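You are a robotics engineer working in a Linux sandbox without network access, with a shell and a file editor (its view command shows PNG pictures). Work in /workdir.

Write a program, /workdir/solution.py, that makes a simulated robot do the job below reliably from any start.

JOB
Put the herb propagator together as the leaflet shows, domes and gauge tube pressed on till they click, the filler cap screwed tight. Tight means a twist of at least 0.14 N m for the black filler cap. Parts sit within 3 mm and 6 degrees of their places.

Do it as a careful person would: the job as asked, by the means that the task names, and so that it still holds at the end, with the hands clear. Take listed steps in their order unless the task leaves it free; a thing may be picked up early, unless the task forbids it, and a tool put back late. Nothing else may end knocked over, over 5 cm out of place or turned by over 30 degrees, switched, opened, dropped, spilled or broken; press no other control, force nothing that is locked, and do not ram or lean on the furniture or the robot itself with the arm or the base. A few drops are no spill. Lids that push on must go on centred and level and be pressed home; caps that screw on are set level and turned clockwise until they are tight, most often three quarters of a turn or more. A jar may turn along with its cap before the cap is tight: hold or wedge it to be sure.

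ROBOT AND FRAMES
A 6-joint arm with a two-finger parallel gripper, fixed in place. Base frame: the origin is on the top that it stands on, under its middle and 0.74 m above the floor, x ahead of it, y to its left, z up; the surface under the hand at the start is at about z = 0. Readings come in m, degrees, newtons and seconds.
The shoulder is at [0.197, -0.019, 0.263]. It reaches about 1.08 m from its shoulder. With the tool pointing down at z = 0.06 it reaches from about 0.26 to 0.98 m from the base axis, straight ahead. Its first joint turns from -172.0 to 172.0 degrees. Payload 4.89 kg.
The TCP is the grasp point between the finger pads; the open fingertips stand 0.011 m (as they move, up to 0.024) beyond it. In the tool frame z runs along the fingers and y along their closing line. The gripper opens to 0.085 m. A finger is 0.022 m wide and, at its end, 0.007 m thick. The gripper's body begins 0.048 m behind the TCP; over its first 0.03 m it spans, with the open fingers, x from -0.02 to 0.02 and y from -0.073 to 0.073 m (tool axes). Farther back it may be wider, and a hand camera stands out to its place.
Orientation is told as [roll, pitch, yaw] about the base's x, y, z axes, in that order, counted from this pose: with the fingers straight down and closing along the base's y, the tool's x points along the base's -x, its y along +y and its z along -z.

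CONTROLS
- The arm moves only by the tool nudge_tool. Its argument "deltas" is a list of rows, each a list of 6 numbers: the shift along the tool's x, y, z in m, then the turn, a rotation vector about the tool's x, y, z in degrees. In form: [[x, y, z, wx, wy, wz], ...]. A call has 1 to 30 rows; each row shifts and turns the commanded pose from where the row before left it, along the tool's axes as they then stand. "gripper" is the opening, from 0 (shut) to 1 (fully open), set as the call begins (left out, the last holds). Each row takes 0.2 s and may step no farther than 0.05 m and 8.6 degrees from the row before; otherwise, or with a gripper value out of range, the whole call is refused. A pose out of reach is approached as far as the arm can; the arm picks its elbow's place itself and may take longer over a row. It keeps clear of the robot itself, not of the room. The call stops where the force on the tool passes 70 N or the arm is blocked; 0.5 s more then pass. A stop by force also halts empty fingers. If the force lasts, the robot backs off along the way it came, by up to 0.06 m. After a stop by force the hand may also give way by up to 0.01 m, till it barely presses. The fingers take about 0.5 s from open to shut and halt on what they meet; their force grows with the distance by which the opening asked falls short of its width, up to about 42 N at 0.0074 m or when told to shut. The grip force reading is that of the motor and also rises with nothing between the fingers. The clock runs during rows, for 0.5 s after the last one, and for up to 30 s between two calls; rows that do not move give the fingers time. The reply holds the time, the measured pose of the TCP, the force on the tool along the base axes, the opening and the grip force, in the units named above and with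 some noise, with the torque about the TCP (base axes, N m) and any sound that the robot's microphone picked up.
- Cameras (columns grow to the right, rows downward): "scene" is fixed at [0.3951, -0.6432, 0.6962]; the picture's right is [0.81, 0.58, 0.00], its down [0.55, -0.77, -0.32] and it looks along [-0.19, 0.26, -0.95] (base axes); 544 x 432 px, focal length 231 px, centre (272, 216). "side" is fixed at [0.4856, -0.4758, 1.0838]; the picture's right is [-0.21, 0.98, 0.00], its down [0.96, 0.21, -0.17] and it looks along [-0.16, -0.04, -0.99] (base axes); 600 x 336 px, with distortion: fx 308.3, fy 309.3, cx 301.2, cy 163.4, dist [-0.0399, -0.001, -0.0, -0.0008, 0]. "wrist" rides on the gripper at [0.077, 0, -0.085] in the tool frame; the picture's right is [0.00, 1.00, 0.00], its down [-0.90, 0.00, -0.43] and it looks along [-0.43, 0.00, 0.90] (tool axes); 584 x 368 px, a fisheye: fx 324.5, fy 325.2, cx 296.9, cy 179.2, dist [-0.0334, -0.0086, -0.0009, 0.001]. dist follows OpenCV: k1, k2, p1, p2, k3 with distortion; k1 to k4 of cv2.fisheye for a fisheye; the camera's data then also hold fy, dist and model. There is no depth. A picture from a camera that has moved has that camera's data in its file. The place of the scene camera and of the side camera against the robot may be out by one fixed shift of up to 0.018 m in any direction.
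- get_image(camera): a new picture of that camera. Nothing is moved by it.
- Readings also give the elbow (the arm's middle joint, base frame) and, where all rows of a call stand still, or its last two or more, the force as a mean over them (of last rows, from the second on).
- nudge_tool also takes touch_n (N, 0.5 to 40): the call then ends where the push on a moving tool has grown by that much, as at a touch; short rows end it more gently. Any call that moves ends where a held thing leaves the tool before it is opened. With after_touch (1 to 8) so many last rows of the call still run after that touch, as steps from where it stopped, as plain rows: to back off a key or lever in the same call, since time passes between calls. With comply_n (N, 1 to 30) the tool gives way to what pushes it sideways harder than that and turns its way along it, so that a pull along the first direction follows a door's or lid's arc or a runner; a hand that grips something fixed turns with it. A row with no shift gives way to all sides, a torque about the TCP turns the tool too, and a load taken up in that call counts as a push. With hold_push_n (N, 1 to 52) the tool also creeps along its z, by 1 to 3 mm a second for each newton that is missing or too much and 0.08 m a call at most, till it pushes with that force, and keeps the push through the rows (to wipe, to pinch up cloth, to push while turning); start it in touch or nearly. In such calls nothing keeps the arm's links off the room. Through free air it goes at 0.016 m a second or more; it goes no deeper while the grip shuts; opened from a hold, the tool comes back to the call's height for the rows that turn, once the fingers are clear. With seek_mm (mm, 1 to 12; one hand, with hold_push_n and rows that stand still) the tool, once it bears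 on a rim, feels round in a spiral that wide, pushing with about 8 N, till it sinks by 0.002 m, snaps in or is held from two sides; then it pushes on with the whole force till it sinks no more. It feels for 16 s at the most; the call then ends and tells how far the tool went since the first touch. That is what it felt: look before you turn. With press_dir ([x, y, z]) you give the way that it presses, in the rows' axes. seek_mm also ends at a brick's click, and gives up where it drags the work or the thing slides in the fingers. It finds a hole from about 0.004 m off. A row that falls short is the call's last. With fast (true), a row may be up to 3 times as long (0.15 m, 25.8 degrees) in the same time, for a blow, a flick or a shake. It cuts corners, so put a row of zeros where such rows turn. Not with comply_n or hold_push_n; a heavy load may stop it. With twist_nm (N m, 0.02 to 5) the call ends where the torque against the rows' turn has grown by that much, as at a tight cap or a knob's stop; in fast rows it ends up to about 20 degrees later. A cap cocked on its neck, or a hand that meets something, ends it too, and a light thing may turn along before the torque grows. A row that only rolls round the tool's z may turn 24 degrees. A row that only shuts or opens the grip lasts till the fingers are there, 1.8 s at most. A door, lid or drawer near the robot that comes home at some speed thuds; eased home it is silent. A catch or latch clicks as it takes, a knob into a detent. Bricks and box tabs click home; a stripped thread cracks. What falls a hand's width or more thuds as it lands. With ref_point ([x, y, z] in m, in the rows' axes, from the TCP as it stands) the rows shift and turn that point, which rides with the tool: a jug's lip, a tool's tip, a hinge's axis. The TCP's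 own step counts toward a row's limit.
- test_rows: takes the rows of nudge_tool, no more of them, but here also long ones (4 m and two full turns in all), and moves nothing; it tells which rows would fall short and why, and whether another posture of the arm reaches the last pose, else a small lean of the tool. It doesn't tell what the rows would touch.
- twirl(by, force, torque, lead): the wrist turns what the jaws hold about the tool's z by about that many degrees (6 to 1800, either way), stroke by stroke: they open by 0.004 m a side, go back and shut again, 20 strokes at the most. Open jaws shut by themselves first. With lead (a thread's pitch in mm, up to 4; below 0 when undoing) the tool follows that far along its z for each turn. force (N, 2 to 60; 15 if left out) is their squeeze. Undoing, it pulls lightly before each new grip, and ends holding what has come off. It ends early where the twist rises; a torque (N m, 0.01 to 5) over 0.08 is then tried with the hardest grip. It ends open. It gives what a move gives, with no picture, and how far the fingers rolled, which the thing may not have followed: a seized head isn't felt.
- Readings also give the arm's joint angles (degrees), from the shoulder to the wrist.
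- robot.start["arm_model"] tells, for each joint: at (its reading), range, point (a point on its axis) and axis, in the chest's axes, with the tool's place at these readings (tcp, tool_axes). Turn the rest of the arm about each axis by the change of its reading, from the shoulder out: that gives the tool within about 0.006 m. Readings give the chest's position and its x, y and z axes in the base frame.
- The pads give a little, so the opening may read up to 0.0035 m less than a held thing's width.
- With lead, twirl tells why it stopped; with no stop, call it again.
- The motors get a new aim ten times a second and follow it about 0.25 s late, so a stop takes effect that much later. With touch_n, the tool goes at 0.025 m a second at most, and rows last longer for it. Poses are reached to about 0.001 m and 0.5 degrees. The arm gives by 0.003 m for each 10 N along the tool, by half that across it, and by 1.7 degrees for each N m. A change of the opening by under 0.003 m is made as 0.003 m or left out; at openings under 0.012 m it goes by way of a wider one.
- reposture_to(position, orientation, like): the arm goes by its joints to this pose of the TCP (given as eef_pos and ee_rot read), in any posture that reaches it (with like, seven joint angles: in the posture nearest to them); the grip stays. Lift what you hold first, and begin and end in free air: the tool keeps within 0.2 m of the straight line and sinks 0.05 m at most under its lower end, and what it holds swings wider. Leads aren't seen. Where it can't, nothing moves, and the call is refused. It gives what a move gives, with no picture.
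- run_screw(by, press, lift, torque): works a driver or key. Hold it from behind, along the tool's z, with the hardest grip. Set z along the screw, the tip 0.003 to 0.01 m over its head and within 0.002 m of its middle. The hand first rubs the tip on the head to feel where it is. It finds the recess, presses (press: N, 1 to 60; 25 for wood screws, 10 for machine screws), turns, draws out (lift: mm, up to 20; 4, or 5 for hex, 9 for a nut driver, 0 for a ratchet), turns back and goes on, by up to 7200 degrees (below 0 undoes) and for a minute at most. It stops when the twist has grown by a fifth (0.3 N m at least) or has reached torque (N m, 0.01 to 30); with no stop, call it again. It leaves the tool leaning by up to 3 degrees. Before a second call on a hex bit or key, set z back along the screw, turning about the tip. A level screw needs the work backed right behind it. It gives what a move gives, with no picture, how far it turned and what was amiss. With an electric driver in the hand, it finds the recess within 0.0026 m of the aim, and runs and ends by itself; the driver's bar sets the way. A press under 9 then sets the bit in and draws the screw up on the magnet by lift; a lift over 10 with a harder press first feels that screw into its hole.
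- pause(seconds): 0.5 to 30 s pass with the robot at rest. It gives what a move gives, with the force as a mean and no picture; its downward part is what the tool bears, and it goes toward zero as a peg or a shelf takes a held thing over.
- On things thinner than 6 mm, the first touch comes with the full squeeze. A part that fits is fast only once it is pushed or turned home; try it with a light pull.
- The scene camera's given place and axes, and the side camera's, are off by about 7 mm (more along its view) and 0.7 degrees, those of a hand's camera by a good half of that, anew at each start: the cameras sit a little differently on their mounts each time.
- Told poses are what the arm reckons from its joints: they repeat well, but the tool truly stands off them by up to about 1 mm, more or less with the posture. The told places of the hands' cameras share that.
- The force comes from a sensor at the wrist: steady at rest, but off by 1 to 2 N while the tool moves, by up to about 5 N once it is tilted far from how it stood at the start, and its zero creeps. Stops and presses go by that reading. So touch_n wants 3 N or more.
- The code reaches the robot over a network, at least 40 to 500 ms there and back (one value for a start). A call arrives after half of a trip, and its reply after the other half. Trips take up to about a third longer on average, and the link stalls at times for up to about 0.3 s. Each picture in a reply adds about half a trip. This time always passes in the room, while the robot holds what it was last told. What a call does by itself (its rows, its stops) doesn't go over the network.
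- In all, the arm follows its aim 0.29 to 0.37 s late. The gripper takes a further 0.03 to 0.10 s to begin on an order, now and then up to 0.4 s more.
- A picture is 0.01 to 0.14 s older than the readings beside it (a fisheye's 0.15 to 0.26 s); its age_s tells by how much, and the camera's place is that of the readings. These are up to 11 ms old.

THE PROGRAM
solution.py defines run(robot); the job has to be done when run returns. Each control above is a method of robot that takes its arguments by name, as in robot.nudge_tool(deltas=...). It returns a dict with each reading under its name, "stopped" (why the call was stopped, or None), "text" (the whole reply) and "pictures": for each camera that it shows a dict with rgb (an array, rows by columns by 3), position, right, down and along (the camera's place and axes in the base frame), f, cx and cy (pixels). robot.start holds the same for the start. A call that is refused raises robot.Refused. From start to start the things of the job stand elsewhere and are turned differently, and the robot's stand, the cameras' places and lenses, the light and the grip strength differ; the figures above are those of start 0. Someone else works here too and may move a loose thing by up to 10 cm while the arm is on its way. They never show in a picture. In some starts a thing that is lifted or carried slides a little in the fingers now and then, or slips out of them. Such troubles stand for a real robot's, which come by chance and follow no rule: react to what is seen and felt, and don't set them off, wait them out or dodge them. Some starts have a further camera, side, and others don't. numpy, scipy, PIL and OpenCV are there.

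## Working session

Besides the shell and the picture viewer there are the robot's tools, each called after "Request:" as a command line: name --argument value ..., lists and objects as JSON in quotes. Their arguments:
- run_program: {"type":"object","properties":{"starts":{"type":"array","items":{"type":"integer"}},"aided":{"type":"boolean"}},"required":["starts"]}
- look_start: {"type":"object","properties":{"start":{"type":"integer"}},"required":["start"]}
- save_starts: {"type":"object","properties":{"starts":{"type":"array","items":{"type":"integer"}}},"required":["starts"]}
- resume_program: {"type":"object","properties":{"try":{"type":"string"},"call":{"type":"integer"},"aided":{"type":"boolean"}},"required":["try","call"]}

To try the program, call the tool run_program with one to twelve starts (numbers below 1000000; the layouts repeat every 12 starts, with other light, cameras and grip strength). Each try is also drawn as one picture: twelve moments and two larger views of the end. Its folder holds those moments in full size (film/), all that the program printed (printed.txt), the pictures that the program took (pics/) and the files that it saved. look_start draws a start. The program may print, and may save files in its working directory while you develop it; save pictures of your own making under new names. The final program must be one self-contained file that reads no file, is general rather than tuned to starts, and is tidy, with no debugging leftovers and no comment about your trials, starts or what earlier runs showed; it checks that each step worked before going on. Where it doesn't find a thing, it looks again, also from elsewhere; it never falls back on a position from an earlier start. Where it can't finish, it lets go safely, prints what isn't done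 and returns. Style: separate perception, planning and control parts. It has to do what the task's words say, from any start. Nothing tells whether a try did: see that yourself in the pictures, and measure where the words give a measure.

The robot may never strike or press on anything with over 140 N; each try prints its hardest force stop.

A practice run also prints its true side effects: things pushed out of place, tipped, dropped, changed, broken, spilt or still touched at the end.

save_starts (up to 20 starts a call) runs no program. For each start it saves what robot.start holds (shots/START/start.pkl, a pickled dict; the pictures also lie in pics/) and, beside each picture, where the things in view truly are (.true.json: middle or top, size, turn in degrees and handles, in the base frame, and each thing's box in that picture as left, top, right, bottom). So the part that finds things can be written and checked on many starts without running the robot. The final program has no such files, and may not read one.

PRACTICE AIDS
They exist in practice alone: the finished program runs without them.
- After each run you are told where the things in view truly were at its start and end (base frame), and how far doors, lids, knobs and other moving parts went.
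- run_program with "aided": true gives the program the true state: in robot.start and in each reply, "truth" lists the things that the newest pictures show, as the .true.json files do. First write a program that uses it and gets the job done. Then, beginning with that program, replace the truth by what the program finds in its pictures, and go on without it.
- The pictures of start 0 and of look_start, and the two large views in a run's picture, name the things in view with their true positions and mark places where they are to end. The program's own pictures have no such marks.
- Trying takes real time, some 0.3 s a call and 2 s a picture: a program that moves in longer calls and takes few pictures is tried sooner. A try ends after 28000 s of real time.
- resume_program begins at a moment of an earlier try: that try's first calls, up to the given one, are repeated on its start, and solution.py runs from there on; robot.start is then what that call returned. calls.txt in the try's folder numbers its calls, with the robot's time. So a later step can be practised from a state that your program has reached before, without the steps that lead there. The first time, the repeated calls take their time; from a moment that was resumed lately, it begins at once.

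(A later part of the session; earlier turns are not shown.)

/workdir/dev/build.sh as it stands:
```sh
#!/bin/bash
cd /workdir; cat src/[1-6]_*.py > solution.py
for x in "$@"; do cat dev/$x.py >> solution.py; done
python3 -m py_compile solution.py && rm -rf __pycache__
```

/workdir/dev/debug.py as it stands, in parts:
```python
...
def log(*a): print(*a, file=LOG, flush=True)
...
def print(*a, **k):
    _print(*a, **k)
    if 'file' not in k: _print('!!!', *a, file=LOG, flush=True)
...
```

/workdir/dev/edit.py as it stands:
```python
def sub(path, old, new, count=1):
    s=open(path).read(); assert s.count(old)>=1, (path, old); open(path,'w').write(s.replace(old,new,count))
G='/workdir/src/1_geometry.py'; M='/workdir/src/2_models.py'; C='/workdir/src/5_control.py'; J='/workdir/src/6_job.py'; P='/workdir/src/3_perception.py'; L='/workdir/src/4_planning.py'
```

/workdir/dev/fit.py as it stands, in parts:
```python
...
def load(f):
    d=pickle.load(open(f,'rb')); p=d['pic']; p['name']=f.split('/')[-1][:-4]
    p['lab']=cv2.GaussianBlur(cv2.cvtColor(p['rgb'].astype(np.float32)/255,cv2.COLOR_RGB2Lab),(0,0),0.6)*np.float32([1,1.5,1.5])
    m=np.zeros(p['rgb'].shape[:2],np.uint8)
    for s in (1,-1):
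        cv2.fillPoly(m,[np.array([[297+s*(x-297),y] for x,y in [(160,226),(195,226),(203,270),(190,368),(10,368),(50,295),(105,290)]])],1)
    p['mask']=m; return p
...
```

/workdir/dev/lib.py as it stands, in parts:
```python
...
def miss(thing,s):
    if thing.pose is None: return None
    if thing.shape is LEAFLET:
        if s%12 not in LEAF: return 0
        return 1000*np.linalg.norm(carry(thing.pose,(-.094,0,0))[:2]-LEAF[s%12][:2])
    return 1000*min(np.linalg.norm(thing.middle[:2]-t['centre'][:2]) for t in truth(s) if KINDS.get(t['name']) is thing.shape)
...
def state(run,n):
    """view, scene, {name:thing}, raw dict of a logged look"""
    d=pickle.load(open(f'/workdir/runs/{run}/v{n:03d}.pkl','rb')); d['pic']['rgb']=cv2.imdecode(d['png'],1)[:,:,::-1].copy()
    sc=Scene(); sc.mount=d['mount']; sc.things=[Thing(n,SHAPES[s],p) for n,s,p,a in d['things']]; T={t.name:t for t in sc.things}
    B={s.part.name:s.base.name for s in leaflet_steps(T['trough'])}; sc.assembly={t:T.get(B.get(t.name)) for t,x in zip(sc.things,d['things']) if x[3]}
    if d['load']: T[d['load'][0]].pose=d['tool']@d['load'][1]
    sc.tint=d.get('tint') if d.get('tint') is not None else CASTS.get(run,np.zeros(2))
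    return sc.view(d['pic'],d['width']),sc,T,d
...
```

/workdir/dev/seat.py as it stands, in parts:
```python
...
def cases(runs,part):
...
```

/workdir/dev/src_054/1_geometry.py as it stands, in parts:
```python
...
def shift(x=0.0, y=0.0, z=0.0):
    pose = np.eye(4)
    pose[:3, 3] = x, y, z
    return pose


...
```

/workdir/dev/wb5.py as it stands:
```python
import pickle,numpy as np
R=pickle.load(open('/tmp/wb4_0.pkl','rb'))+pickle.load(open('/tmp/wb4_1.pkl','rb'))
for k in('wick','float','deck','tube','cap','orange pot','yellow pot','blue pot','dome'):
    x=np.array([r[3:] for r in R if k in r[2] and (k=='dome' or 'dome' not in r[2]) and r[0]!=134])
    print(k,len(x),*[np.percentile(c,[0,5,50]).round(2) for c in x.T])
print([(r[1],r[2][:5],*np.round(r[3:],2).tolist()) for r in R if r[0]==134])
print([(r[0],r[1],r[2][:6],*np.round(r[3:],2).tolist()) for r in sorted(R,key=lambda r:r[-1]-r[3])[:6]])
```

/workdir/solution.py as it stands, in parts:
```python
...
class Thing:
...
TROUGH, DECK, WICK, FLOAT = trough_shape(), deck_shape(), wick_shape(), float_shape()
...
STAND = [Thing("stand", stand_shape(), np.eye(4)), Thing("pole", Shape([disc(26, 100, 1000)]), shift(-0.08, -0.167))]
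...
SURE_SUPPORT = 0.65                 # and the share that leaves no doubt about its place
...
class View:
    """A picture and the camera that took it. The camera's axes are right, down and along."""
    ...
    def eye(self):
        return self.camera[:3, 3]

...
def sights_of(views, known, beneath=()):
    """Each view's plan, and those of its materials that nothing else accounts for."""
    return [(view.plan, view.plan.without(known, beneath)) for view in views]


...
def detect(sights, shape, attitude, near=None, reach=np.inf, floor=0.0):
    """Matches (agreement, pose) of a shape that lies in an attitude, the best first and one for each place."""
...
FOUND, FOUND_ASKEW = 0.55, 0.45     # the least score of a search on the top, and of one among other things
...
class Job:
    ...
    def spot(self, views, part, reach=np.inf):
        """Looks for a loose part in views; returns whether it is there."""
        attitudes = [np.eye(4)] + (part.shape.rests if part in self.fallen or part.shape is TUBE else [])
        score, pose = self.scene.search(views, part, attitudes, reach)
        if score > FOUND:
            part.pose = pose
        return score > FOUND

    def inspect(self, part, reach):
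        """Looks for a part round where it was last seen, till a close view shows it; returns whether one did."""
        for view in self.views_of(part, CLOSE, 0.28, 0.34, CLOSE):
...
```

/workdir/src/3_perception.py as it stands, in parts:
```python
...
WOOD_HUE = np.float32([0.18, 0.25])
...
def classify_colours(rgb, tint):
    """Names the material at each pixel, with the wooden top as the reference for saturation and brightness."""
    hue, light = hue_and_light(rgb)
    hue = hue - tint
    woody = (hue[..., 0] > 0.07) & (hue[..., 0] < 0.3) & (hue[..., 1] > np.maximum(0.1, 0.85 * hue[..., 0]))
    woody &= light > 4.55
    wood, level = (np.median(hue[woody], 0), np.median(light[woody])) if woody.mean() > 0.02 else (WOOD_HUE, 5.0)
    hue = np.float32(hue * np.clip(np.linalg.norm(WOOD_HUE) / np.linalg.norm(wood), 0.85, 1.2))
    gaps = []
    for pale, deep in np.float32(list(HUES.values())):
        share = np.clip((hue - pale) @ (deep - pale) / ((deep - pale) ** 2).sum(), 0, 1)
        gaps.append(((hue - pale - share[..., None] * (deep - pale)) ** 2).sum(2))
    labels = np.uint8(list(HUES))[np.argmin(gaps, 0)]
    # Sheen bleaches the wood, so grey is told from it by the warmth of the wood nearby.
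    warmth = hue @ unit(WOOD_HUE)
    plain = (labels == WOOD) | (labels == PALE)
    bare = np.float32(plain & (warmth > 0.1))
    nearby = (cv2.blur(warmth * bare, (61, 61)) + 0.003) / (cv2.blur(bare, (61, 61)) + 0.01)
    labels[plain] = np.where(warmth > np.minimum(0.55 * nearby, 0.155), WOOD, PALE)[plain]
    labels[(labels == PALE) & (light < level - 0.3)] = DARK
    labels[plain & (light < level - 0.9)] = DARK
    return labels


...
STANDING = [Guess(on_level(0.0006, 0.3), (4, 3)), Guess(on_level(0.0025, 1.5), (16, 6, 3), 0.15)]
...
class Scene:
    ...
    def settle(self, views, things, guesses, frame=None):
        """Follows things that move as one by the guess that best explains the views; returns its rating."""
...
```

```bash
cd /workdir; PYTHONPATH=dev python3 - <<'E'
from edit import *
sub(P,'''    hue = hue - tint
    woody = (hue[..., 0] > 0.07) & (hue[..., 0] < 0.3) & (hue[..., 1] > np.maximum(0.1, 0.85 * hue[..., 0]))
    woody &= light > 4.55
    wood, level = (np.median(hue[woody], 0), np.median(light[woody])) if woody.mean() > 0.02 else (WOOD_HUE, 5.0)
''','''    hue, wood, level = hue - tint, WOOD_HUE, np.percentile(light, 90) - 0.15
    woody = (hue[..., 0] > 0.07) & (hue[..., 0] < 0.3) & (hue[..., 1] > np.maximum(0.1, 0.85 * hue[..., 0]))
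    woody &= light > level - 0.45
    if woody.mean() > 0.02:
        wood, level = np.median(hue[woody], 0), np.median(light[woody])
''')
E
export OMP_NUM_THREADS=1; (python3 dev/wb4.py 0 & python3 dev/wb4.py 1; wait); python3 dev/wb5.py | cut -c1-260; (python3 dev/stress.py 1 > /tmp/s0 & python3 dev/stress.py 2 >/tmp/s1; wait); cat /tmp/s0 /tmp/s1
```

```text
wick 160 [0.51 0.63 0.85] [0.51 0.63 0.86]
float 130 [0.66 0.79 0.91] [0.65 0.79 0.91]
deck 117 [0.   0.56 0.61] [0.   0.56 0.61]
tube 185 [0.63 0.78 0.87] [0.69 0.81 0.88]
cap 100 [0.   0.67 0.87] [0.   0.66 0.88]
orange pot 96 [0.49 0.64 0.84] [0.48 0.69 0.84]
yellow pot 88 [0.44 0.6  0.84] [0.53 0.68 0.81]
blue pot 89 [0.64 0.74 0.84] [0.65 0.78 0.83]
dome 147 [0.79 0.9  0.94] [0.89 0.92 0.94]
[(21, 'wick ', 0.9, 0.91), (28, 'float', 0.59, 0.88), (35, 'pot d', 0.55, 0.59), (42, 'gauge', 0.04, 0.87), (43, 'gauge', 0.08, 0.86), (44, 'gauge', 0.11, 0.85), (49, 'gauge', 0.0, 0.0), (64, 'gauge', 0.0, 0.0), (75, 'gauge', 0.0, 0.0), (86, 'gauge', 0.0, 0.0)
[(97, 44, 'filler', 0.88, 0.66), (47, 43, 'filler', 0.83, 0.68), (53, 56, 'yellow', 0.84, 0.72), (40, 58, 'yellow', 0.87, 0.77), (41, 57, 'yellow', 0.81, 0.73), (72, 57, 'yellow', 0.85, 0.76)]
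53 {'gain': 0.7} trough 0.86 leaf 0.66/0mm cal 0.98 | close yell0.71 pot 0.74 wick0.77 blue0.78 | fits pot 0.42 floa0.59 oran0.63 dome0.66
53 {'gain': 0.55} trough 0.86 leaf 0.68/0mm cal 0.98 | close yell0.72 pot 0.74 wick0.77 blue0.78 | fits pot 0.41 oran0.60 dome0.62 floa0.64
```

```bash
cd /workdir; cat > dev/fp.py <<'E'
import sys,re; exec(open('/workdir/dev/lib.py').read())
W=pickle.load(open('/workdir/dev/whites.pkl','rb')); rng=np.random.default_rng(1); TP={}; FP={}
for s,(run,k,dk,lf) in list(W.items())[-30:]:
    L=open(f'/workdir/runs/{run}/log.txt').read().split('\n'); on=False; n=0; cases=[]
    for l in L:
        on|=l.startswith('==')
        if l.startswith('  look'): n=int(l.split()[1])
        q=re.match(r'\s+search (.*?) (\d\.\d\d) ',l)
        if on and q and q[1]!='trough' and float(q[2])>.55 and q[1] not in dict(cases) and not(s==134 and n>45): cases.append((q[1],n))
    for name,n in cases:
        v,c,T,d=state(run,n); t=T[name]; p0=t.pose; key=name.split()[0]
        if p0 is None: continue
        TP.setdefault(key,[]).append(c.settle([v],[t],STANDING))
        for i in range(5):
            a,r=rng.uniform(0,6.28),rng.uniform(.015,.1); t.pose=shift(r*np.cos(a),r*np.sin(a))@p0
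            FP.setdefault(key,[]).append(c.settle([v],[t],STANDING))
for k in TP: print(k,'true',np.percentile(TP[k],[5,25,50]).round(2),'false',np.percentile(FP[k],[50,95,99,100]).round(2))
E
OMP_NUM_THREADS=1 python3 dev/fp.py
```

```text
wick true [0.47 0.57 0.65] false [0.04 0.29 0.37 0.52]
float true [0.71 0.79 0.83] false [0.08 0.23 0.27 0.3 ]
pot true [0.9  0.92 0.96] false [0.13 0.23 0.46 0.79]
gauge true [0.76 0.9  0.92] false [0.04 0.25 0.3  0.32]
filler true [0.73 0.84 0.9 ] false [0.06 0.2  0.27 0.34]
orange true [0.66 0.77 0.82] false [0.13 0.27 0.31 0.34]
yellow true [0.67 0.71 0.76] false [0.13 0.24 0.27 0.31]
blue true [0.69 0.7  0.73] false [0.14 0.26 0.34 0.39]
dome true [0.74 0.84 0.87] false [0.08 0.19 0.24 0.44]
```

```bash
cd /workdir; PYTHONPATH=dev python3 - <<'E'
from edit import *
sub(J,'''        """Looks for a loose part in views; returns whether it is there."""
''','''        """Looks for a loose part in views; returns whether it is there. Where it was, its edges alone will do."""
''')
sub(J,'''            part.pose = pose
        return score > FOUND

    def inspect(''','''            part.pose = pose
            return True
        return reach < np.inf and self.scene.settle(views, [part], STANDING) > SURE_SUPPORT

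    def inspect(''')
E
dev/build.sh; awk 'length>120' solution.py; dev/build.sh debug
cat > dev/first.py <<'E'
import sys; exec(open('/workdir/dev/lib.py').read())
out=[]
for d in sorted(glob.glob('/workdir/shots/*/start.pkl'),key=lambda f:int(f.split('/')[-2])):
    s=int(d.split('/')[-2]); st=pickle.load(open(d,'rb'))
    views=[View(p,opening=st['width'] if n=='wrist' else None) for n,p in st['pictures'].items()]
    m=detect(sights_of(views,STAND),TROUGH,np.eye(4)); e=[miss(Thing('',TROUGH,p),s) for a,p in m[:2]]
    out.append('%d:%s'%(s,'/'.join('%.0f'%x for x in e) or '-'))
print(*out)
E
OMP_NUM_THREADS=1 python3 dev/first.py
```

```text
0:11 1:8/1021 2:4 3:7 4:15/964 5:4 6:21 7:3 8:10 9:7 10:2 11:2 12:14 13:9 14:9 15:13 17:3 18:8 19:17 20:15/494 21:14 22:9 23:8 24:18 26:5 27:16 29:15 30:12 31:18 32:20 33:8
```

Request:
run_program --starts '[134,144,145,146,147,148,149,150,151,152,153,154]'

```text
start 134: the program ran to its end; ended at 717 s after 377 calls; force stops 0; side effects: none; picture: runs/055_start134/film.png
truly, at the start (base frame, m): green herb trough middle [0.145, 0.555, 0.035], turned 88.0 degrees; felt wick bar middle [-0.041, 0.275, 0.009], turned 102.0 degrees; red float middle [0.093, 0.773, 0.034], turned 158.0 degrees; cream pot deck middle [0.006, 0.531, 0.01], turned 80.0 degrees; orange basil pot middle [0.183, 0.298, 0.033], turned 104.0 degrees; yellow thyme pot middle [0.247, 0.161, 0.033], turned -100.0 degrees; blue mint pot middle [0.314, 0.408, 0.033], turned 93.0 degrees; clear dome middle [0.012, 0.804, 0.031], turned 168.0 degrees; clear dome middle [0.248, 0.696, 0.031], turned 177.0 degrees; clear dome middle [0.3, 0.601, 0.031], turned 100.0 degrees; clear gauge tube middle [0.092, 0.945, 0.013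], turned -1.0 degrees; black filler cap middle [0.277, 0.777, 0.008], turned -114.0 degrees; herb propagator leaflet middle [-0.211, 0.619, 0.133], turned 91.0 degrees
truly, at the end (base frame, m): green herb trough middle [0.144, 0.554, 0.035], turned 88.0 degrees; felt wick bar middle [0.144, 0.555, 0.015], turned 88.0 degrees; red float middle [0.148, 0.688, 0.04], turned 169.0 degrees; cream pot deck middle [0.145, 0.582, 0.056], turned 88.0 degrees; orange basil pot middle [0.142, 0.482, 0.058], turned 117.0 degrees; yellow thyme pot middle [0.144, 0.554, 0.058], turned -72.0 degrees; blue mint pot middle [0.146, 0.626, 0.058], turned 121.0 degrees; clear dome middle [0.144, 0.554, 0.103], turned 153.0 degrees; clear dome middle [0.146, 0.626, 0.103], turned -170.0 degrees; clear dome middle [0.142, 0.482, 0.103], turned 99.0 degrees; clear gauge tube middle [0.148, 0.688, 0.076], turned 40.0 degrees; black filler cap middle [0.14, 0.415, 0.065], turned 64.0 degrees; herb propagator leaflet middle [-0.211, 0.619, 0.133], turned 91.0 degrees
The propagator is put together.

start 144: the program ran to its end; ended at 813 s after 329 calls; force stops 0; side effects: none; picture: runs/055_start144/film.png
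truly, at the start (base frame, m): green herb trough middle [0.265, -0.516, 0.035], turned 87.0 degrees; felt wick bar middle [0.228, -0.814, 0.009], turned 167.0 degrees; red float middle [0.124, -0.383, 0.034], turned 24.0 degrees; cream pot deck middle [0.117, -0.559, 0.01], turned 90.0 degrees; orange basil pot middle [0.008, -0.771, 0.033], turned 15.0 degrees; yellow thyme pot middle [0.285, -0.979, 0.033], turned 28.0 degrees; blue mint pot middle [0.462, -0.504, 0.033], turned -136.0 degrees; clear dome middle [0.195, -0.145, 0.031], turned 65.0 degrees; clear dome middle [0.455, -0.356, 0.031], turned -132.0 degrees; clear dome middle [0.262, -0.253, 0.031], turned -21.0 degrees; clear gauge tube middle [0.156, -0.321, 0.013], turned 154.0 degrees; black filler cap middle [0.32, -0.159, 0.008], turned 34.0 degrees; herb propagator leaflet middle [-0.065, -0.505, 0.133], turned 92.0 degrees
truly, at the end (base frame, m): green herb trough middle [0.265, -0.516, 0.035], turned 87.0 degrees; felt wick bar middle [0.265, -0.517, 0.015], turned 87.0 degrees; red float middle [0.271, -0.38, 0.04], turned 37.0 degrees; cream pot deck middle [0.266, -0.487, 0.056], turned 87.0 degrees; orange basil pot middle [0.261, -0.587, 0.058], turned -33.0 degrees; yellow thyme pot middle [0.23, -1.06, 0.033], turned 24.0 degrees; blue mint pot middle [0.462, -0.504, 0.033], turned -136.0 degrees; clear dome middle [0.195, -0.145, 0.031], turned 65.0 degrees; clear dome middle [0.455, -0.356, 0.031], turned -132.0 degrees; clear dome middle [0.262, -0.253, 0.031], turned -21.0 degrees; clear gauge tube middle [0.27, -0.381, 0.076], turned 84.0 degrees; black filler cap middle [0.259, -0.656, 0.065], turned -161.0 degrees
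yellow pot: it is not seen where it was
yellow pot: it cannot be gripped where it lies
yellow pot: it cannot be gripped where it lies
yellow pot: it cannot be gripped where it lies
yellow pot: it cannot be gripped where it lies
yellow pot: it cannot be gripped where it lies
yellow pot: it cannot be gripped where it lies
yellow pot: it cannot be gripped where it lies
yellow pot: it cannot be gripped where it lies
yellow pot: it cannot be gripped where it lies
Stopped: the yellow pot could not be fitted. Not done: yellow pot, blue pot, dome of the orange pot, dome of the yellow pot, dome of the blue pot.

start 145: the program ran to its end; ended at 750 s after 392 calls; force stops 0; side effects: none; picture: runs/055_start145/film.png
truly, at the start (base frame, m): green herb trough middle [0.569, -0.219, 0.035], turned 179.0 degrees; felt wick bar middle [0.874, -0.412, 0.009], turned -84.0 degrees; red float middle [0.247, -0.036, 0.034], turned 143.0 degrees; cream pot deck middle [0.594, -0.361, 0.01], turned -9.0 degrees; orange basil pot middle [0.736, 0.019, 0.033], turned 166.0 degrees; yellow thyme pot middle [0.583, -0.036, 0.033], turned 55.0 degrees; blue mint pot middle [0.808, -0.243, 0.033], turned -23.0 degrees; clear dome middle [0.303, -0.215, 0.031], turned 91.0 degrees; clear dome middle [0.204, -0.202, 0.031], turned -34.0 degrees; clear dome middle [0.176, -0.371, 0.031], turned 80.0 degrees; clear gauge tube middle [0.342, -0.333, 0.013], turned -75.0 degrees; black filler cap middle [0.328, -0.137, 0.008], turned -74.0 degrees; herb propagator leaflet middle [0.52, -0.564, 0.133], turned -180.0 degrees
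truly, at the end (base frame, m): green herb trough middle [0.569, -0.219, 0.035], turned 179.0 degrees; felt wick bar middle [0.57, -0.218, 0.015], turned -1.0 degrees; red float middle [0.435, -0.216, 0.04], turned -157.0 degrees; cream pot deck middle [0.541, -0.218, 0.056], turned 179.0 degrees; orange basil pot middle [0.64, -0.22, 0.058], turned 151.0 degrees; yellow thyme pot middle [0.57, -0.219, 0.058], turned 39.0 degrees; blue mint pot middle [0.497, -0.218, 0.058], turned -39.0 degrees; clear dome middle [0.64, -0.22, 0.103], turned 120.0 degrees; clear dome middle [0.57, -0.219, 0.103], turned -20.0 degrees; clear dome middle [0.497, -0.218, 0.103], turned 124.0 degrees; clear gauge tube middle [0.434, -0.216, 0.076], turned 117.0 degrees; black filler cap middle [0.709, -0.221, 0.065], turned 126.0 degrees; herb propagator leaflet middle [0.52, -0.564, 0.133], turned -180.0 degrees
filler cap: it is not seen where it was
The propagator is put together.

start 146: the program ran to its end; ended at 797 s after 427 calls; force stops 0; side effects: none; picture: runs/055_start146/film.png
truly, at the start (base frame, m): green herb trough middle [0.145, 0.555, 0.035], turned 88.0 degrees; felt wick bar middle [-0.041, 0.275, 0.009], turned 102.0 degrees; red float middle [0.093, 0.773, 0.034], turned 158.0 degrees; cream pot deck middle [0.006, 0.531, 0.01], turned 80.0 degrees; orange basil pot middle [0.183, 0.298, 0.033], turned 104.0 degrees; yellow thyme pot middle [0.247, 0.161, 0.033], turned -100.0 degrees; blue mint pot middle [0.314, 0.408, 0.033], turned 93.0 degrees; clear dome middle [0.012, 0.804, 0.031], turned 168.0 degrees; clear dome middle [0.248, 0.696, 0.031], turned 177.0 degrees; clear dome middle [0.3, 0.601, 0.031], turned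 100.0 degrees; clear gauge tube middle [0.092, 0.945, 0.013], turned -1.0 degrees; black filler cap middle [0.277, 0.777, 0.008], turned -114.0 degrees; herb propagator leaflet middle [-0.211, 0.619, 0.133], turned 91.0 degrees
truly, at the end (base frame, m): green herb trough middle [0.143, 0.554, 0.035], turned 88.0 degrees; felt wick bar middle [0.143, 0.554, 0.015], turned 88.0 degrees; red float middle [0.148, 0.688, 0.04], turned 140.0 degrees; cream pot deck middle [0.144, 0.583, 0.056], turned 88.0 degrees; orange basil pot middle [0.141, 0.482, 0.058], turned 117.0 degrees; yellow thyme pot middle [0.144, 0.555, 0.058], turned -73.0 degrees; blue mint pot middle [0.146, 0.627, 0.058], turned 120.0 degrees; clear dome middle [0.144, 0.555, 0.103], turned 151.0 degrees; clear dome middle [0.146, 0.627, 0.103], turned -171.0 degrees; clear dome middle [0.141, 0.482, 0.103], turned 99.0 degrees; clear gauge tube middle [0.148, 0.69, 0.076], turned -18.0 degrees; black filler cap middle [0.138, 0.414, 0.065], turned 65.0 degrees; herb propagator leaflet middle [-0.211, 0.619, 0.133], turned 91.0 degrees
float: the arm stopped on its way (stopped in row 6: the held thing left the tool; the commanded pose is now the measured one)
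gauge tube: it is not seen where it was
The propagator is put together.

start 147: the program ran to its end; ended at 848 s after 471 calls; force stops 0; side effects: none; picture: runs/055_start147/film.png
truly, at the start (base frame, m): green herb trough middle [0.395, -0.462, 0.035], turned 172.0 degrees; felt wick bar middle [0.276, -0.853, 0.009], turned -163.0 degrees; red float middle [0.342, -0.167, 0.034], turned -95.0 degrees; cream pot deck middle [0.133, -0.387, 0.01], turned -83.0 degrees; orange basil pot middle [0.154, -0.707, 0.033], turned -4.0 degrees; yellow thyme pot middle [0.376, -0.715, 0.033], turned -101.0 degrees; blue mint pot middle [0.311, -0.604, 0.033], turned 123.0 degrees; clear dome middle [0.3, -0.073, 0.031], turned 144.0 degrees; clear dome middle [0.482, -0.321, 0.031], turned -126.0 degrees; clear dome middle [0.382, -0.306, 0.031], turned 120.0 degrees; clear gauge tube middle [0.283, -0.183, 0.013], turned -6.0 degrees; black filler cap middle [0.244, -0.323, 0.008], turned 35.0 degrees
truly, at the end (base frame, m): green herb trough middle [0.395, -0.461, 0.035], turned 172.0 degrees; felt wick bar middle [0.394, -0.462, 0.015], turned -7.0 degrees; red float middle [0.26, -0.443, 0.04], turned -132.0 degrees; cream pot deck middle [0.365, -0.458, 0.056], turned 172.0 degrees; orange basil pot middle [0.465, -0.473, 0.058], turned -73.0 degrees; yellow thyme pot middle [0.394, -0.463, 0.058], turned -93.0 degrees; blue mint pot middle [0.323, -0.452, 0.058], turned 130.0 degrees; clear dome middle [0.323, -0.452, 0.103], turned 91.0 degrees; clear dome middle [0.394, -0.463, 0.103], turned -149.0 degrees; clear dome middle [0.465, -0.473, 0.103], turned 111.0 degrees; clear gauge tube middle [0.26, -0.444, 0.076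], turned 110.0 degrees; black filler cap middle [0.533, -0.48, 0.065], turned -128.0 degrees; herb propagator leaflet middle [-0.064, -0.47, 0.133], turned 90.0 degrees
orange pot: the arm stopped on its way (stopped in row 4: the held thing left the tool; the commanded pose is now the measured one)
The propagator is put together.

start 148: the program ran to its end; ended at 971 s after 476 calls; force stops 0; side effects: none; picture: runs/055_start148/film.png
truly, at the start (base frame, m): green herb trough middle [0.551, -0.137, 0.035], turned -179.0 degrees; felt wick bar middle [0.86, -0.349, 0.009], turned 143.0 degrees; red float middle [0.282, -0.131, 0.034], turned -116.0 degrees; cream pot deck middle [0.521, -0.258, 0.01], turned 179.0 degrees; orange basil pot middle [0.787, -0.177, 0.033], turned 57.0 degrees; yellow thyme pot middle [0.934, -0.074, 0.033], turned -123.0 degrees; blue mint pot middle [0.642, 0.07, 0.033], turned -4.0 degrees; clear dome middle [0.355, 0.049, 0.031], turned -123.0 degrees; clear dome middle [0.075, -0.251, 0.031], turned 74.0 degrees; clear dome middle [0.571, -0.026, 0.031], turned -86.0 degrees; clear gauge tube middle [0.162, -0.142, 0.013], turned 97.0 degrees; black filler cap middle [0.229, -0.025, 0.008], turned 28.0 degrees; herb propagator leaflet middle [0.515, -0.437, 0.133], turned 175.0 degrees
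truly, at the end (base frame, m): green herb trough middle [0.551, -0.137, 0.035], turned -179.0 degrees; felt wick bar middle [0.551, -0.138, 0.015], turned -179.0 degrees; red float middle [0.416, -0.139, 0.04], turned -70.0 degrees; cream pot deck middle [0.524, -0.139, 0.056], turned -179.0 degrees; orange basil pot middle [0.625, -0.138, 0.058], turned 58.0 degrees; yellow thyme pot middle [0.553, -0.139, 0.058], turned -137.0 degrees; blue mint pot middle [0.481, -0.14, 0.058], turned -41.0 degrees; clear dome middle [0.553, -0.139, 0.103], turned -137.0 degrees; clear dome middle [0.481, -0.14, 0.103], turned 107.0 degrees; clear dome middle [0.625, -0.138, 0.103], turned -100.0 degrees; clear gauge tube middle [0.417, -0.141, 0.076], turned -46.0 degrees; black filler cap middle [0.691, -0.135, 0.065], turned -134.0 degrees; herb propagator leaflet middle [0.515, -0.437, 0.133], turned 175.0 degrees
dome of the blue pot: it does not go into its seat
The propagator is put together.

start 149: the program ran to its end; ended at 694 s after 393 calls; force stops 0; side effects: none; picture: runs/055_start149/film.png
truly, at the start (base frame, m): green herb trough middle [0.4, -0.625, 0.035], turned 148.0 degrees; felt wick bar middle [0.058, -0.869, 0.009], turned 38.0 degrees; red float middle [0.348, -0.427, 0.034], turned -82.0 degrees; cream pot deck middle [0.127, -0.522, 0.01], turned -103.0 degrees; orange basil pot middle [0.347, -0.818, 0.033], turned -28.0 degrees; yellow thyme pot middle [0.459, -0.928, 0.033], turned 46.0 degrees; blue mint pot middle [0.247, -0.879, 0.033], turned -38.0 degrees; clear dome middle [0.146, -0.289, 0.031], turned -43.0 degrees; clear dome middle [0.446, -0.415, 0.031], turned -172.0 degrees; clear dome middle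 [0.429, -0.326, 0.031], turned 107.0 degrees; clear gauge tube middle [0.49, -0.135, 0.013], turned 23.0 degrees; black filler cap middle [0.237, -0.404, 0.008], turned -18.0 degrees; herb propagator leaflet middle [-0.063, -0.483, 0.133], turned 89.0 degrees
truly, at the end (base frame, m): green herb trough middle [0.4, -0.625, 0.035], turned 148.0 degrees; felt wick bar middle [0.399, -0.624, 0.015], turned 148.0 degrees; red float middle [0.286, -0.552, 0.04], turned -37.0 degrees; cream pot deck middle [0.376, -0.611, 0.056], turned 148.0 degrees; orange basil pot middle [0.461, -0.665, 0.058], turned -15.0 degrees; yellow thyme pot middle [0.401, -0.626, 0.058], turned 44.0 degrees; blue mint pot middle [0.34, -0.588, 0.058], turned -43.0 degrees; clear dome middle [0.34, -0.588, 0.103], turned -16.0 degrees; clear dome middle [0.461, -0.665, 0.103], turned -174.0 degrees; clear dome middle [0.401, -0.626, 0.103], turned 90.0 degrees; clear gauge tube middle [0.286, -0.554, 0.076], turned -79.0 degrees; black filler cap middle [0.519, -0.699, 0.065], turned -167.0 degrees; herb propagator leaflet middle [-0.063, -0.483, 0.133], turned 89.0 degrees
blue pot: it is not seen where it was
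The propagator is put together.

start 150: the program ran to its end; ended at 698 s after 395 calls; force stops 0; side effects: none; picture: runs/055_start150/film.png
truly, at the start (base frame, m): green herb trough middle [0.548, -0.108, 0.035], turned -152.0 degrees; felt wick bar middle [0.778, -0.499, 0.009], turned 82.0 degrees; red float middle [0.3, -0.383, 0.034], turned -127.0 degrees; cream pot deck middle [0.572, -0.34, 0.01], turned -170.0 degrees; orange basil pot middle [0.921, -0.357, 0.033], turned 12.0 degrees; yellow thyme pot middle [0.778, -0.105, 0.033], turned 14.0 degrees; blue mint pot middle [0.897, -0.207, 0.033], turned 112.0 degrees; clear dome middle [0.284, -0.104, 0.031], turned 15.0 degrees; clear dome middle [0.24, -0.297, 0.031], turned -153.0 degrees; clear dome middle [0.142, -0.276, 0.031], turned -44.0 degrees; clear gauge tube middle [0.38, -0.301, 0.013], turned 74.0 degrees; black filler cap middle [0.201, -0.122, 0.008], turned -73.0 degrees
truly, at the end (base frame, m): green herb trough middle [0.547, -0.108, 0.035], turned -152.0 degrees; felt wick bar middle [0.547, -0.108, 0.015], turned -152.0 degrees; red float middle [0.428, -0.171, 0.04], turned -114.0 degrees; cream pot deck middle [0.523, -0.122, 0.056], turned -152.0 degrees; orange basil pot middle [0.613, -0.075, 0.058], turned 24.0 degrees; yellow thyme pot middle [0.549, -0.109, 0.058], turned -91.0 degrees; blue mint pot middle [0.485, -0.142, 0.058], turned 114.0 degrees; clear dome middle [0.613, -0.075, 0.103], turned 28.0 degrees; clear dome middle [0.485, -0.142, 0.103], turned -110.0 degrees; clear dome middle [0.549, -0.109, 0.103], turned 30.0 degrees; clear gauge tube middle [0.429, -0.172, 0.076], turned 104.0 degrees; black filler cap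 middle [0.671, -0.042, 0.065], turned 138.0 degrees; herb propagator leaflet middle [0.52, -0.564, 0.133], turned -180.0 degrees
yellow pot: the arm stopped on its way (stopped in row 6: the held thing left the tool; the commanded pose is now the measured one)
The propagator is put together.

start 151: the program ran to its end; ended at 712 s after 388 calls; force stops 0; side effects: none; picture: runs/055_start151/film.png
truly, at the start (base frame, m): green herb trough middle [0.259, -0.523, 0.035], turned 91.0 degrees; felt wick bar middle [0.053, -0.847, 0.009], turned -61.0 degrees; red float middle [0.2, -0.296, 0.034], turned -106.0 degrees; cream pot deck middle [0.14, -0.52, 0.01], turned 90.0 degrees; orange basil pot middle [0.368, -0.585, 0.033], turned 84.0 degrees; yellow thyme pot middle [0.168, -0.86, 0.033], turned 111.0 degrees; blue mint pot middle [0.418, -0.852, 0.033], turned -3.0 degrees; clear dome middle [0.293, -0.247, 0.031], turned -136.0 degrees; clear dome middle [0.185, -0.171, 0.031], turned 118.0 degrees; clear dome middle [0.437, -0.393, 0.031], turned -146.0 degrees; clear gauge tube middle [0.524, -0.408, 0.013], turned -104.0 degrees; black filler cap middle [0.109, -0.306, 0.008], turned 169.0 degrees; herb propagator leaflet middle [-0.048, -0.51, 0.133], turned 96.0 degrees
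truly, at the end (base frame, m): green herb trough middle [0.26, -0.523, 0.035], turned 91.0 degrees; felt wick bar middle [0.26, -0.524, 0.015], turned -88.0 degrees; red float middle [0.257, -0.387, 0.04], turned -105.0 degrees; cream pot deck middle [0.26, -0.496, 0.056], turned 91.0 degrees; orange basil pot middle [0.263, -0.597, 0.058], turned 25.0 degrees; yellow thyme pot middle [0.261, -0.525, 0.058], turned 112.0 degrees; blue mint pot middle [0.259, -0.452, 0.058], turned -17.0 degrees; clear dome middle [0.261, -0.525, 0.103], turned -150.0 degrees; clear dome middle [0.259, -0.452, 0.103], turned 59.0 degrees; clear dome middle [0.263, -0.597, 0.103], turned -175.0 degrees; clear gauge tube middle [0.257, -0.389, 0.076], turned -92.0 degrees; black filler cap middle [0.263, -0.663, 0.065], turned -6.0 degrees; herb propagator leaflet middle [-0.048, -0.51, 0.133], turned 96.0 degrees
The propagator is put together.

start 152: the program ran to its end; ended at 943 s after 466 calls; force stops 0; side effects: none; picture: runs/055_start152/film.png
truly, at the start (base frame, m): green herb trough middle [0.215, -0.536, 0.035], turned 136.0 degrees; felt wick bar middle [0.359, -0.844, 0.009], turned 98.0 degrees; red float middle [0.198, -0.279, 0.034], turned 39.0 degrees; cream pot deck middle [0.102, -0.605, 0.01], turned 129.0 degrees; orange basil pot middle [0.415, -0.456, 0.033], turned -106.0 degrees; yellow thyme pot middle [0.414, -0.723, 0.033], turned -28.0 degrees; blue mint pot middle [0.499, -0.606, 0.033], turned 159.0 degrees; clear dome middle [-0.142, -0.274, 0.031], turned -43.0 degrees; clear dome middle [0.038, -0.346, 0.031], turned -152.0 degrees; clear dome middle [0.296, -0.391, 0.031], turned -135.0 degrees; clear gauge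 tube middle [-0.053, -0.461, 0.013], turned -92.0 degrees; black filler cap middle [-0.047, -0.316, 0.008], turned 166.0 degrees; herb propagator leaflet middle [-0.082, -0.678, 0.133], turned 132.0 degrees
truly, at the end (base frame, m): green herb trough middle [0.215, -0.535, 0.035], turned 136.0 degrees; felt wick bar middle [0.216, -0.535, 0.015], turned 136.0 degrees; red float middle [0.118, -0.442, 0.04], turned 96.0 degrees; cream pot deck middle [0.195, -0.515, 0.056], turned 136.0 degrees; orange basil pot middle [0.268, -0.586, 0.058], turned -135.0 degrees; yellow thyme pot middle [0.215, -0.534, 0.058], turned -44.0 degrees; blue mint pot middle [0.164, -0.484, 0.058], turned 131.0 degrees; clear dome middle [0.164, -0.484, 0.103], turned 14.0 degrees; clear dome middle [0.215, -0.534, 0.103], turned 164.0 degrees; clear dome middle [0.268, -0.586, 0.103], turned -148.0 degrees; clear gauge tube middle [0.118, -0.441, 0.076], turned 7.0 degrees; black filler cap middle [0.316, -0.632, 0.065], turned 93.0 degrees; herb propagator leaflet middle [-0.082, -0.678, 0.133], turned 132.0 degrees
wick bar: it is not seen where it was
The propagator is put together.

start 153: the program ran to its end; ended at 673 s after 373 calls; force stops 0; side effects: none; picture: runs/055_start153/film.png
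truly, at the start (base frame, m): green herb trough middle [0.284, -0.52, 0.035], turned 90.0 degrees; felt wick bar middle [0.048, -0.813, 0.009], turned -167.0 degrees; red float middle [0.173, -0.299, 0.034], turned -130.0 degrees; cream pot deck middle [0.163, -0.594, 0.01], turned 91.0 degrees; orange basil pot middle [0.425, -0.513, 0.033], turned 91.0 degrees; yellow thyme pot middle [0.439, -0.632, 0.033], turned -140.0 degrees; blue mint pot middle [0.287, -0.762, 0.033], turned -110.0 degrees; clear dome middle [0.423, -0.278, 0.031], turned 111.0 degrees; clear dome middle [0.142, -0.386, 0.031], turned -14.0 degrees; clear dome middle [0.402, -0.382, 0.031], turned -104.0 degrees; clear gauge tube middle [0.256, -0.06, 0.013], turned 94.0 degrees; black filler cap middle [0.302, -0.227, 0.008], turned 175.0 degrees
truly, at the end (base frame, m): green herb trough middle [0.285, -0.52, 0.035], turned 90.0 degrees; felt wick bar middle [0.285, -0.52, 0.015], turned -90.0 degrees; red float middle [0.284, -0.384, 0.04], turned -130.0 degrees; cream pot deck middle [0.284, -0.491, 0.056], turned 90.0 degrees; orange basil pot middle [0.284, -0.592, 0.058], turned 76.0 degrees; yellow thyme pot middle [0.284, -0.519, 0.058], turned -140.0 degrees; blue mint pot middle [0.284, -0.448, 0.058], turned -95.0 degrees; clear dome middle [0.284, -0.519, 0.103], turned 96.0 degrees; clear dome middle [0.284, -0.448, 0.103], turned 16.0 degrees; clear dome middle [0.284, -0.592, 0.103], turned -118.0 degrees; clear gauge tube middle [0.284, -0.385, 0.076], turned 75.0 degrees; black filler cap middle [0.285, -0.66, 0.065], turned -17.0 degrees; herb propagator leaflet middle [-0.064, -0.52, 0.133], turned 90.0 degrees
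The propagator is put together.

start 154: the program ran to its end; ended at 651 s after 348 calls; force stops 0; side effects: none; picture: runs/055_start154/film.png
truly, at the start (base frame, m): green herb trough middle [0.385, -0.563, 0.035], turned 20.0 degrees; felt wick bar middle [0.154, -0.771, 0.009], turned 86.0 degrees; red float middle [0.242, -0.28, 0.034], turned -169.0 degrees; cream pot deck middle [0.143, -0.459, 0.01], turned 89.0 degrees; orange basil pot middle [0.282, -0.732, 0.033], turned 152.0 degrees; yellow thyme pot middle [0.32, -0.873, 0.033], turned 3.0 degrees; blue mint pot middle [0.41, -0.753, 0.033], turned -2.0 degrees; clear dome middle [0.199, -0.123, 0.031], turned -135.0 degrees; clear dome middle [0.437, -0.398, 0.031], turned -164.0 degrees; clear dome middle [0.413, -0.083, 0.031], turned 77.0 degrees; clear gauge tube middle [0.362, -0.288, 0.013], turned 179.0 degrees; black filler cap middle [0.288, -0.374, 0.008], turned -149.0 degrees
truly, at the end (base frame, m): green herb trough middle [0.385, -0.561, 0.035], turned 19.0 degrees; felt wick bar middle [0.385, -0.561, 0.015], turned 20.0 degrees; red float middle [0.512, -0.516, 0.04], turned 175.0 degrees; cream pot deck middle [0.413, -0.551, 0.056], turned 19.0 degrees; orange basil pot middle [0.319, -0.584, 0.058], turned 157.0 degrees; yellow thyme pot middle [0.386, -0.561, 0.058], turned 7.0 degrees; blue mint pot middle [0.455, -0.537, 0.058], turned 3.0 degrees; clear dome middle [0.455, -0.537, 0.103], turned -115.0 degrees; clear dome middle [0.319, -0.584, 0.103], turned 172.0 degrees; clear dome middle [0.386, -0.561, 0.103], turned 36.0 degrees; clear gauge tube middle [0.513, -0.516, 0.076], turned 93.0 degrees; black filler cap middle [0.253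, -0.608, 0.065], turned 22.0 degrees
The propagator is put together.
```

```bash
cd /workdir; ls runs/055_start144 | head -80; wc -l src/*.py
```

```text
calls.txt
film
film.png
log.txt
pics
printed.txt
solution.py
v001.pkl
v002.pkl
v003.pkl
v004.pkl
v005.pkl
v006.pkl
v007.pkl
v008.pkl
v009.pkl
v010.pkl
v011.pkl
v012.pkl
v013.pkl
v014.pkl
v015.pkl
v016.pkl
v017.pkl
v018.pkl
v019.pkl
v020.pkl
v021.pkl
v022.pkl
v023.pkl
v024.pkl
v025.pkl
v026.pkl
v027.pkl
v028.pkl
v029.pkl
v030.pkl
v031.pkl
v032.pkl
v033.pkl
v034.pkl
v035.pkl
v036.pkl
v037.pkl
v038.pkl
v039.pkl
v040.pkl
v041.pkl
v042.pkl
v043.pkl
v044.pkl
v045.pkl
v046.pkl
v047.pkl
v048.pkl
v049.pkl
v050.pkl
v051.pkl
v052.pkl
v053.pkl
v054.pkl
v055.pkl
v056.pkl
v057.pkl
v058.pkl
v059.pkl
v060.pkl
v061.pkl
v062.pkl
v063.pkl
v064.pkl
v065.pkl
v066.pkl
v067.pkl
v068.pkl
v069.pkl
v070.pkl
v071.pkl
   174 src/1_geometry.py
   204 src/2_models.py
   696 src/3_perception.py
   535 src/4_planning.py
    98 src/5_control.py
   541 src/6_job.py
  2248 total
```

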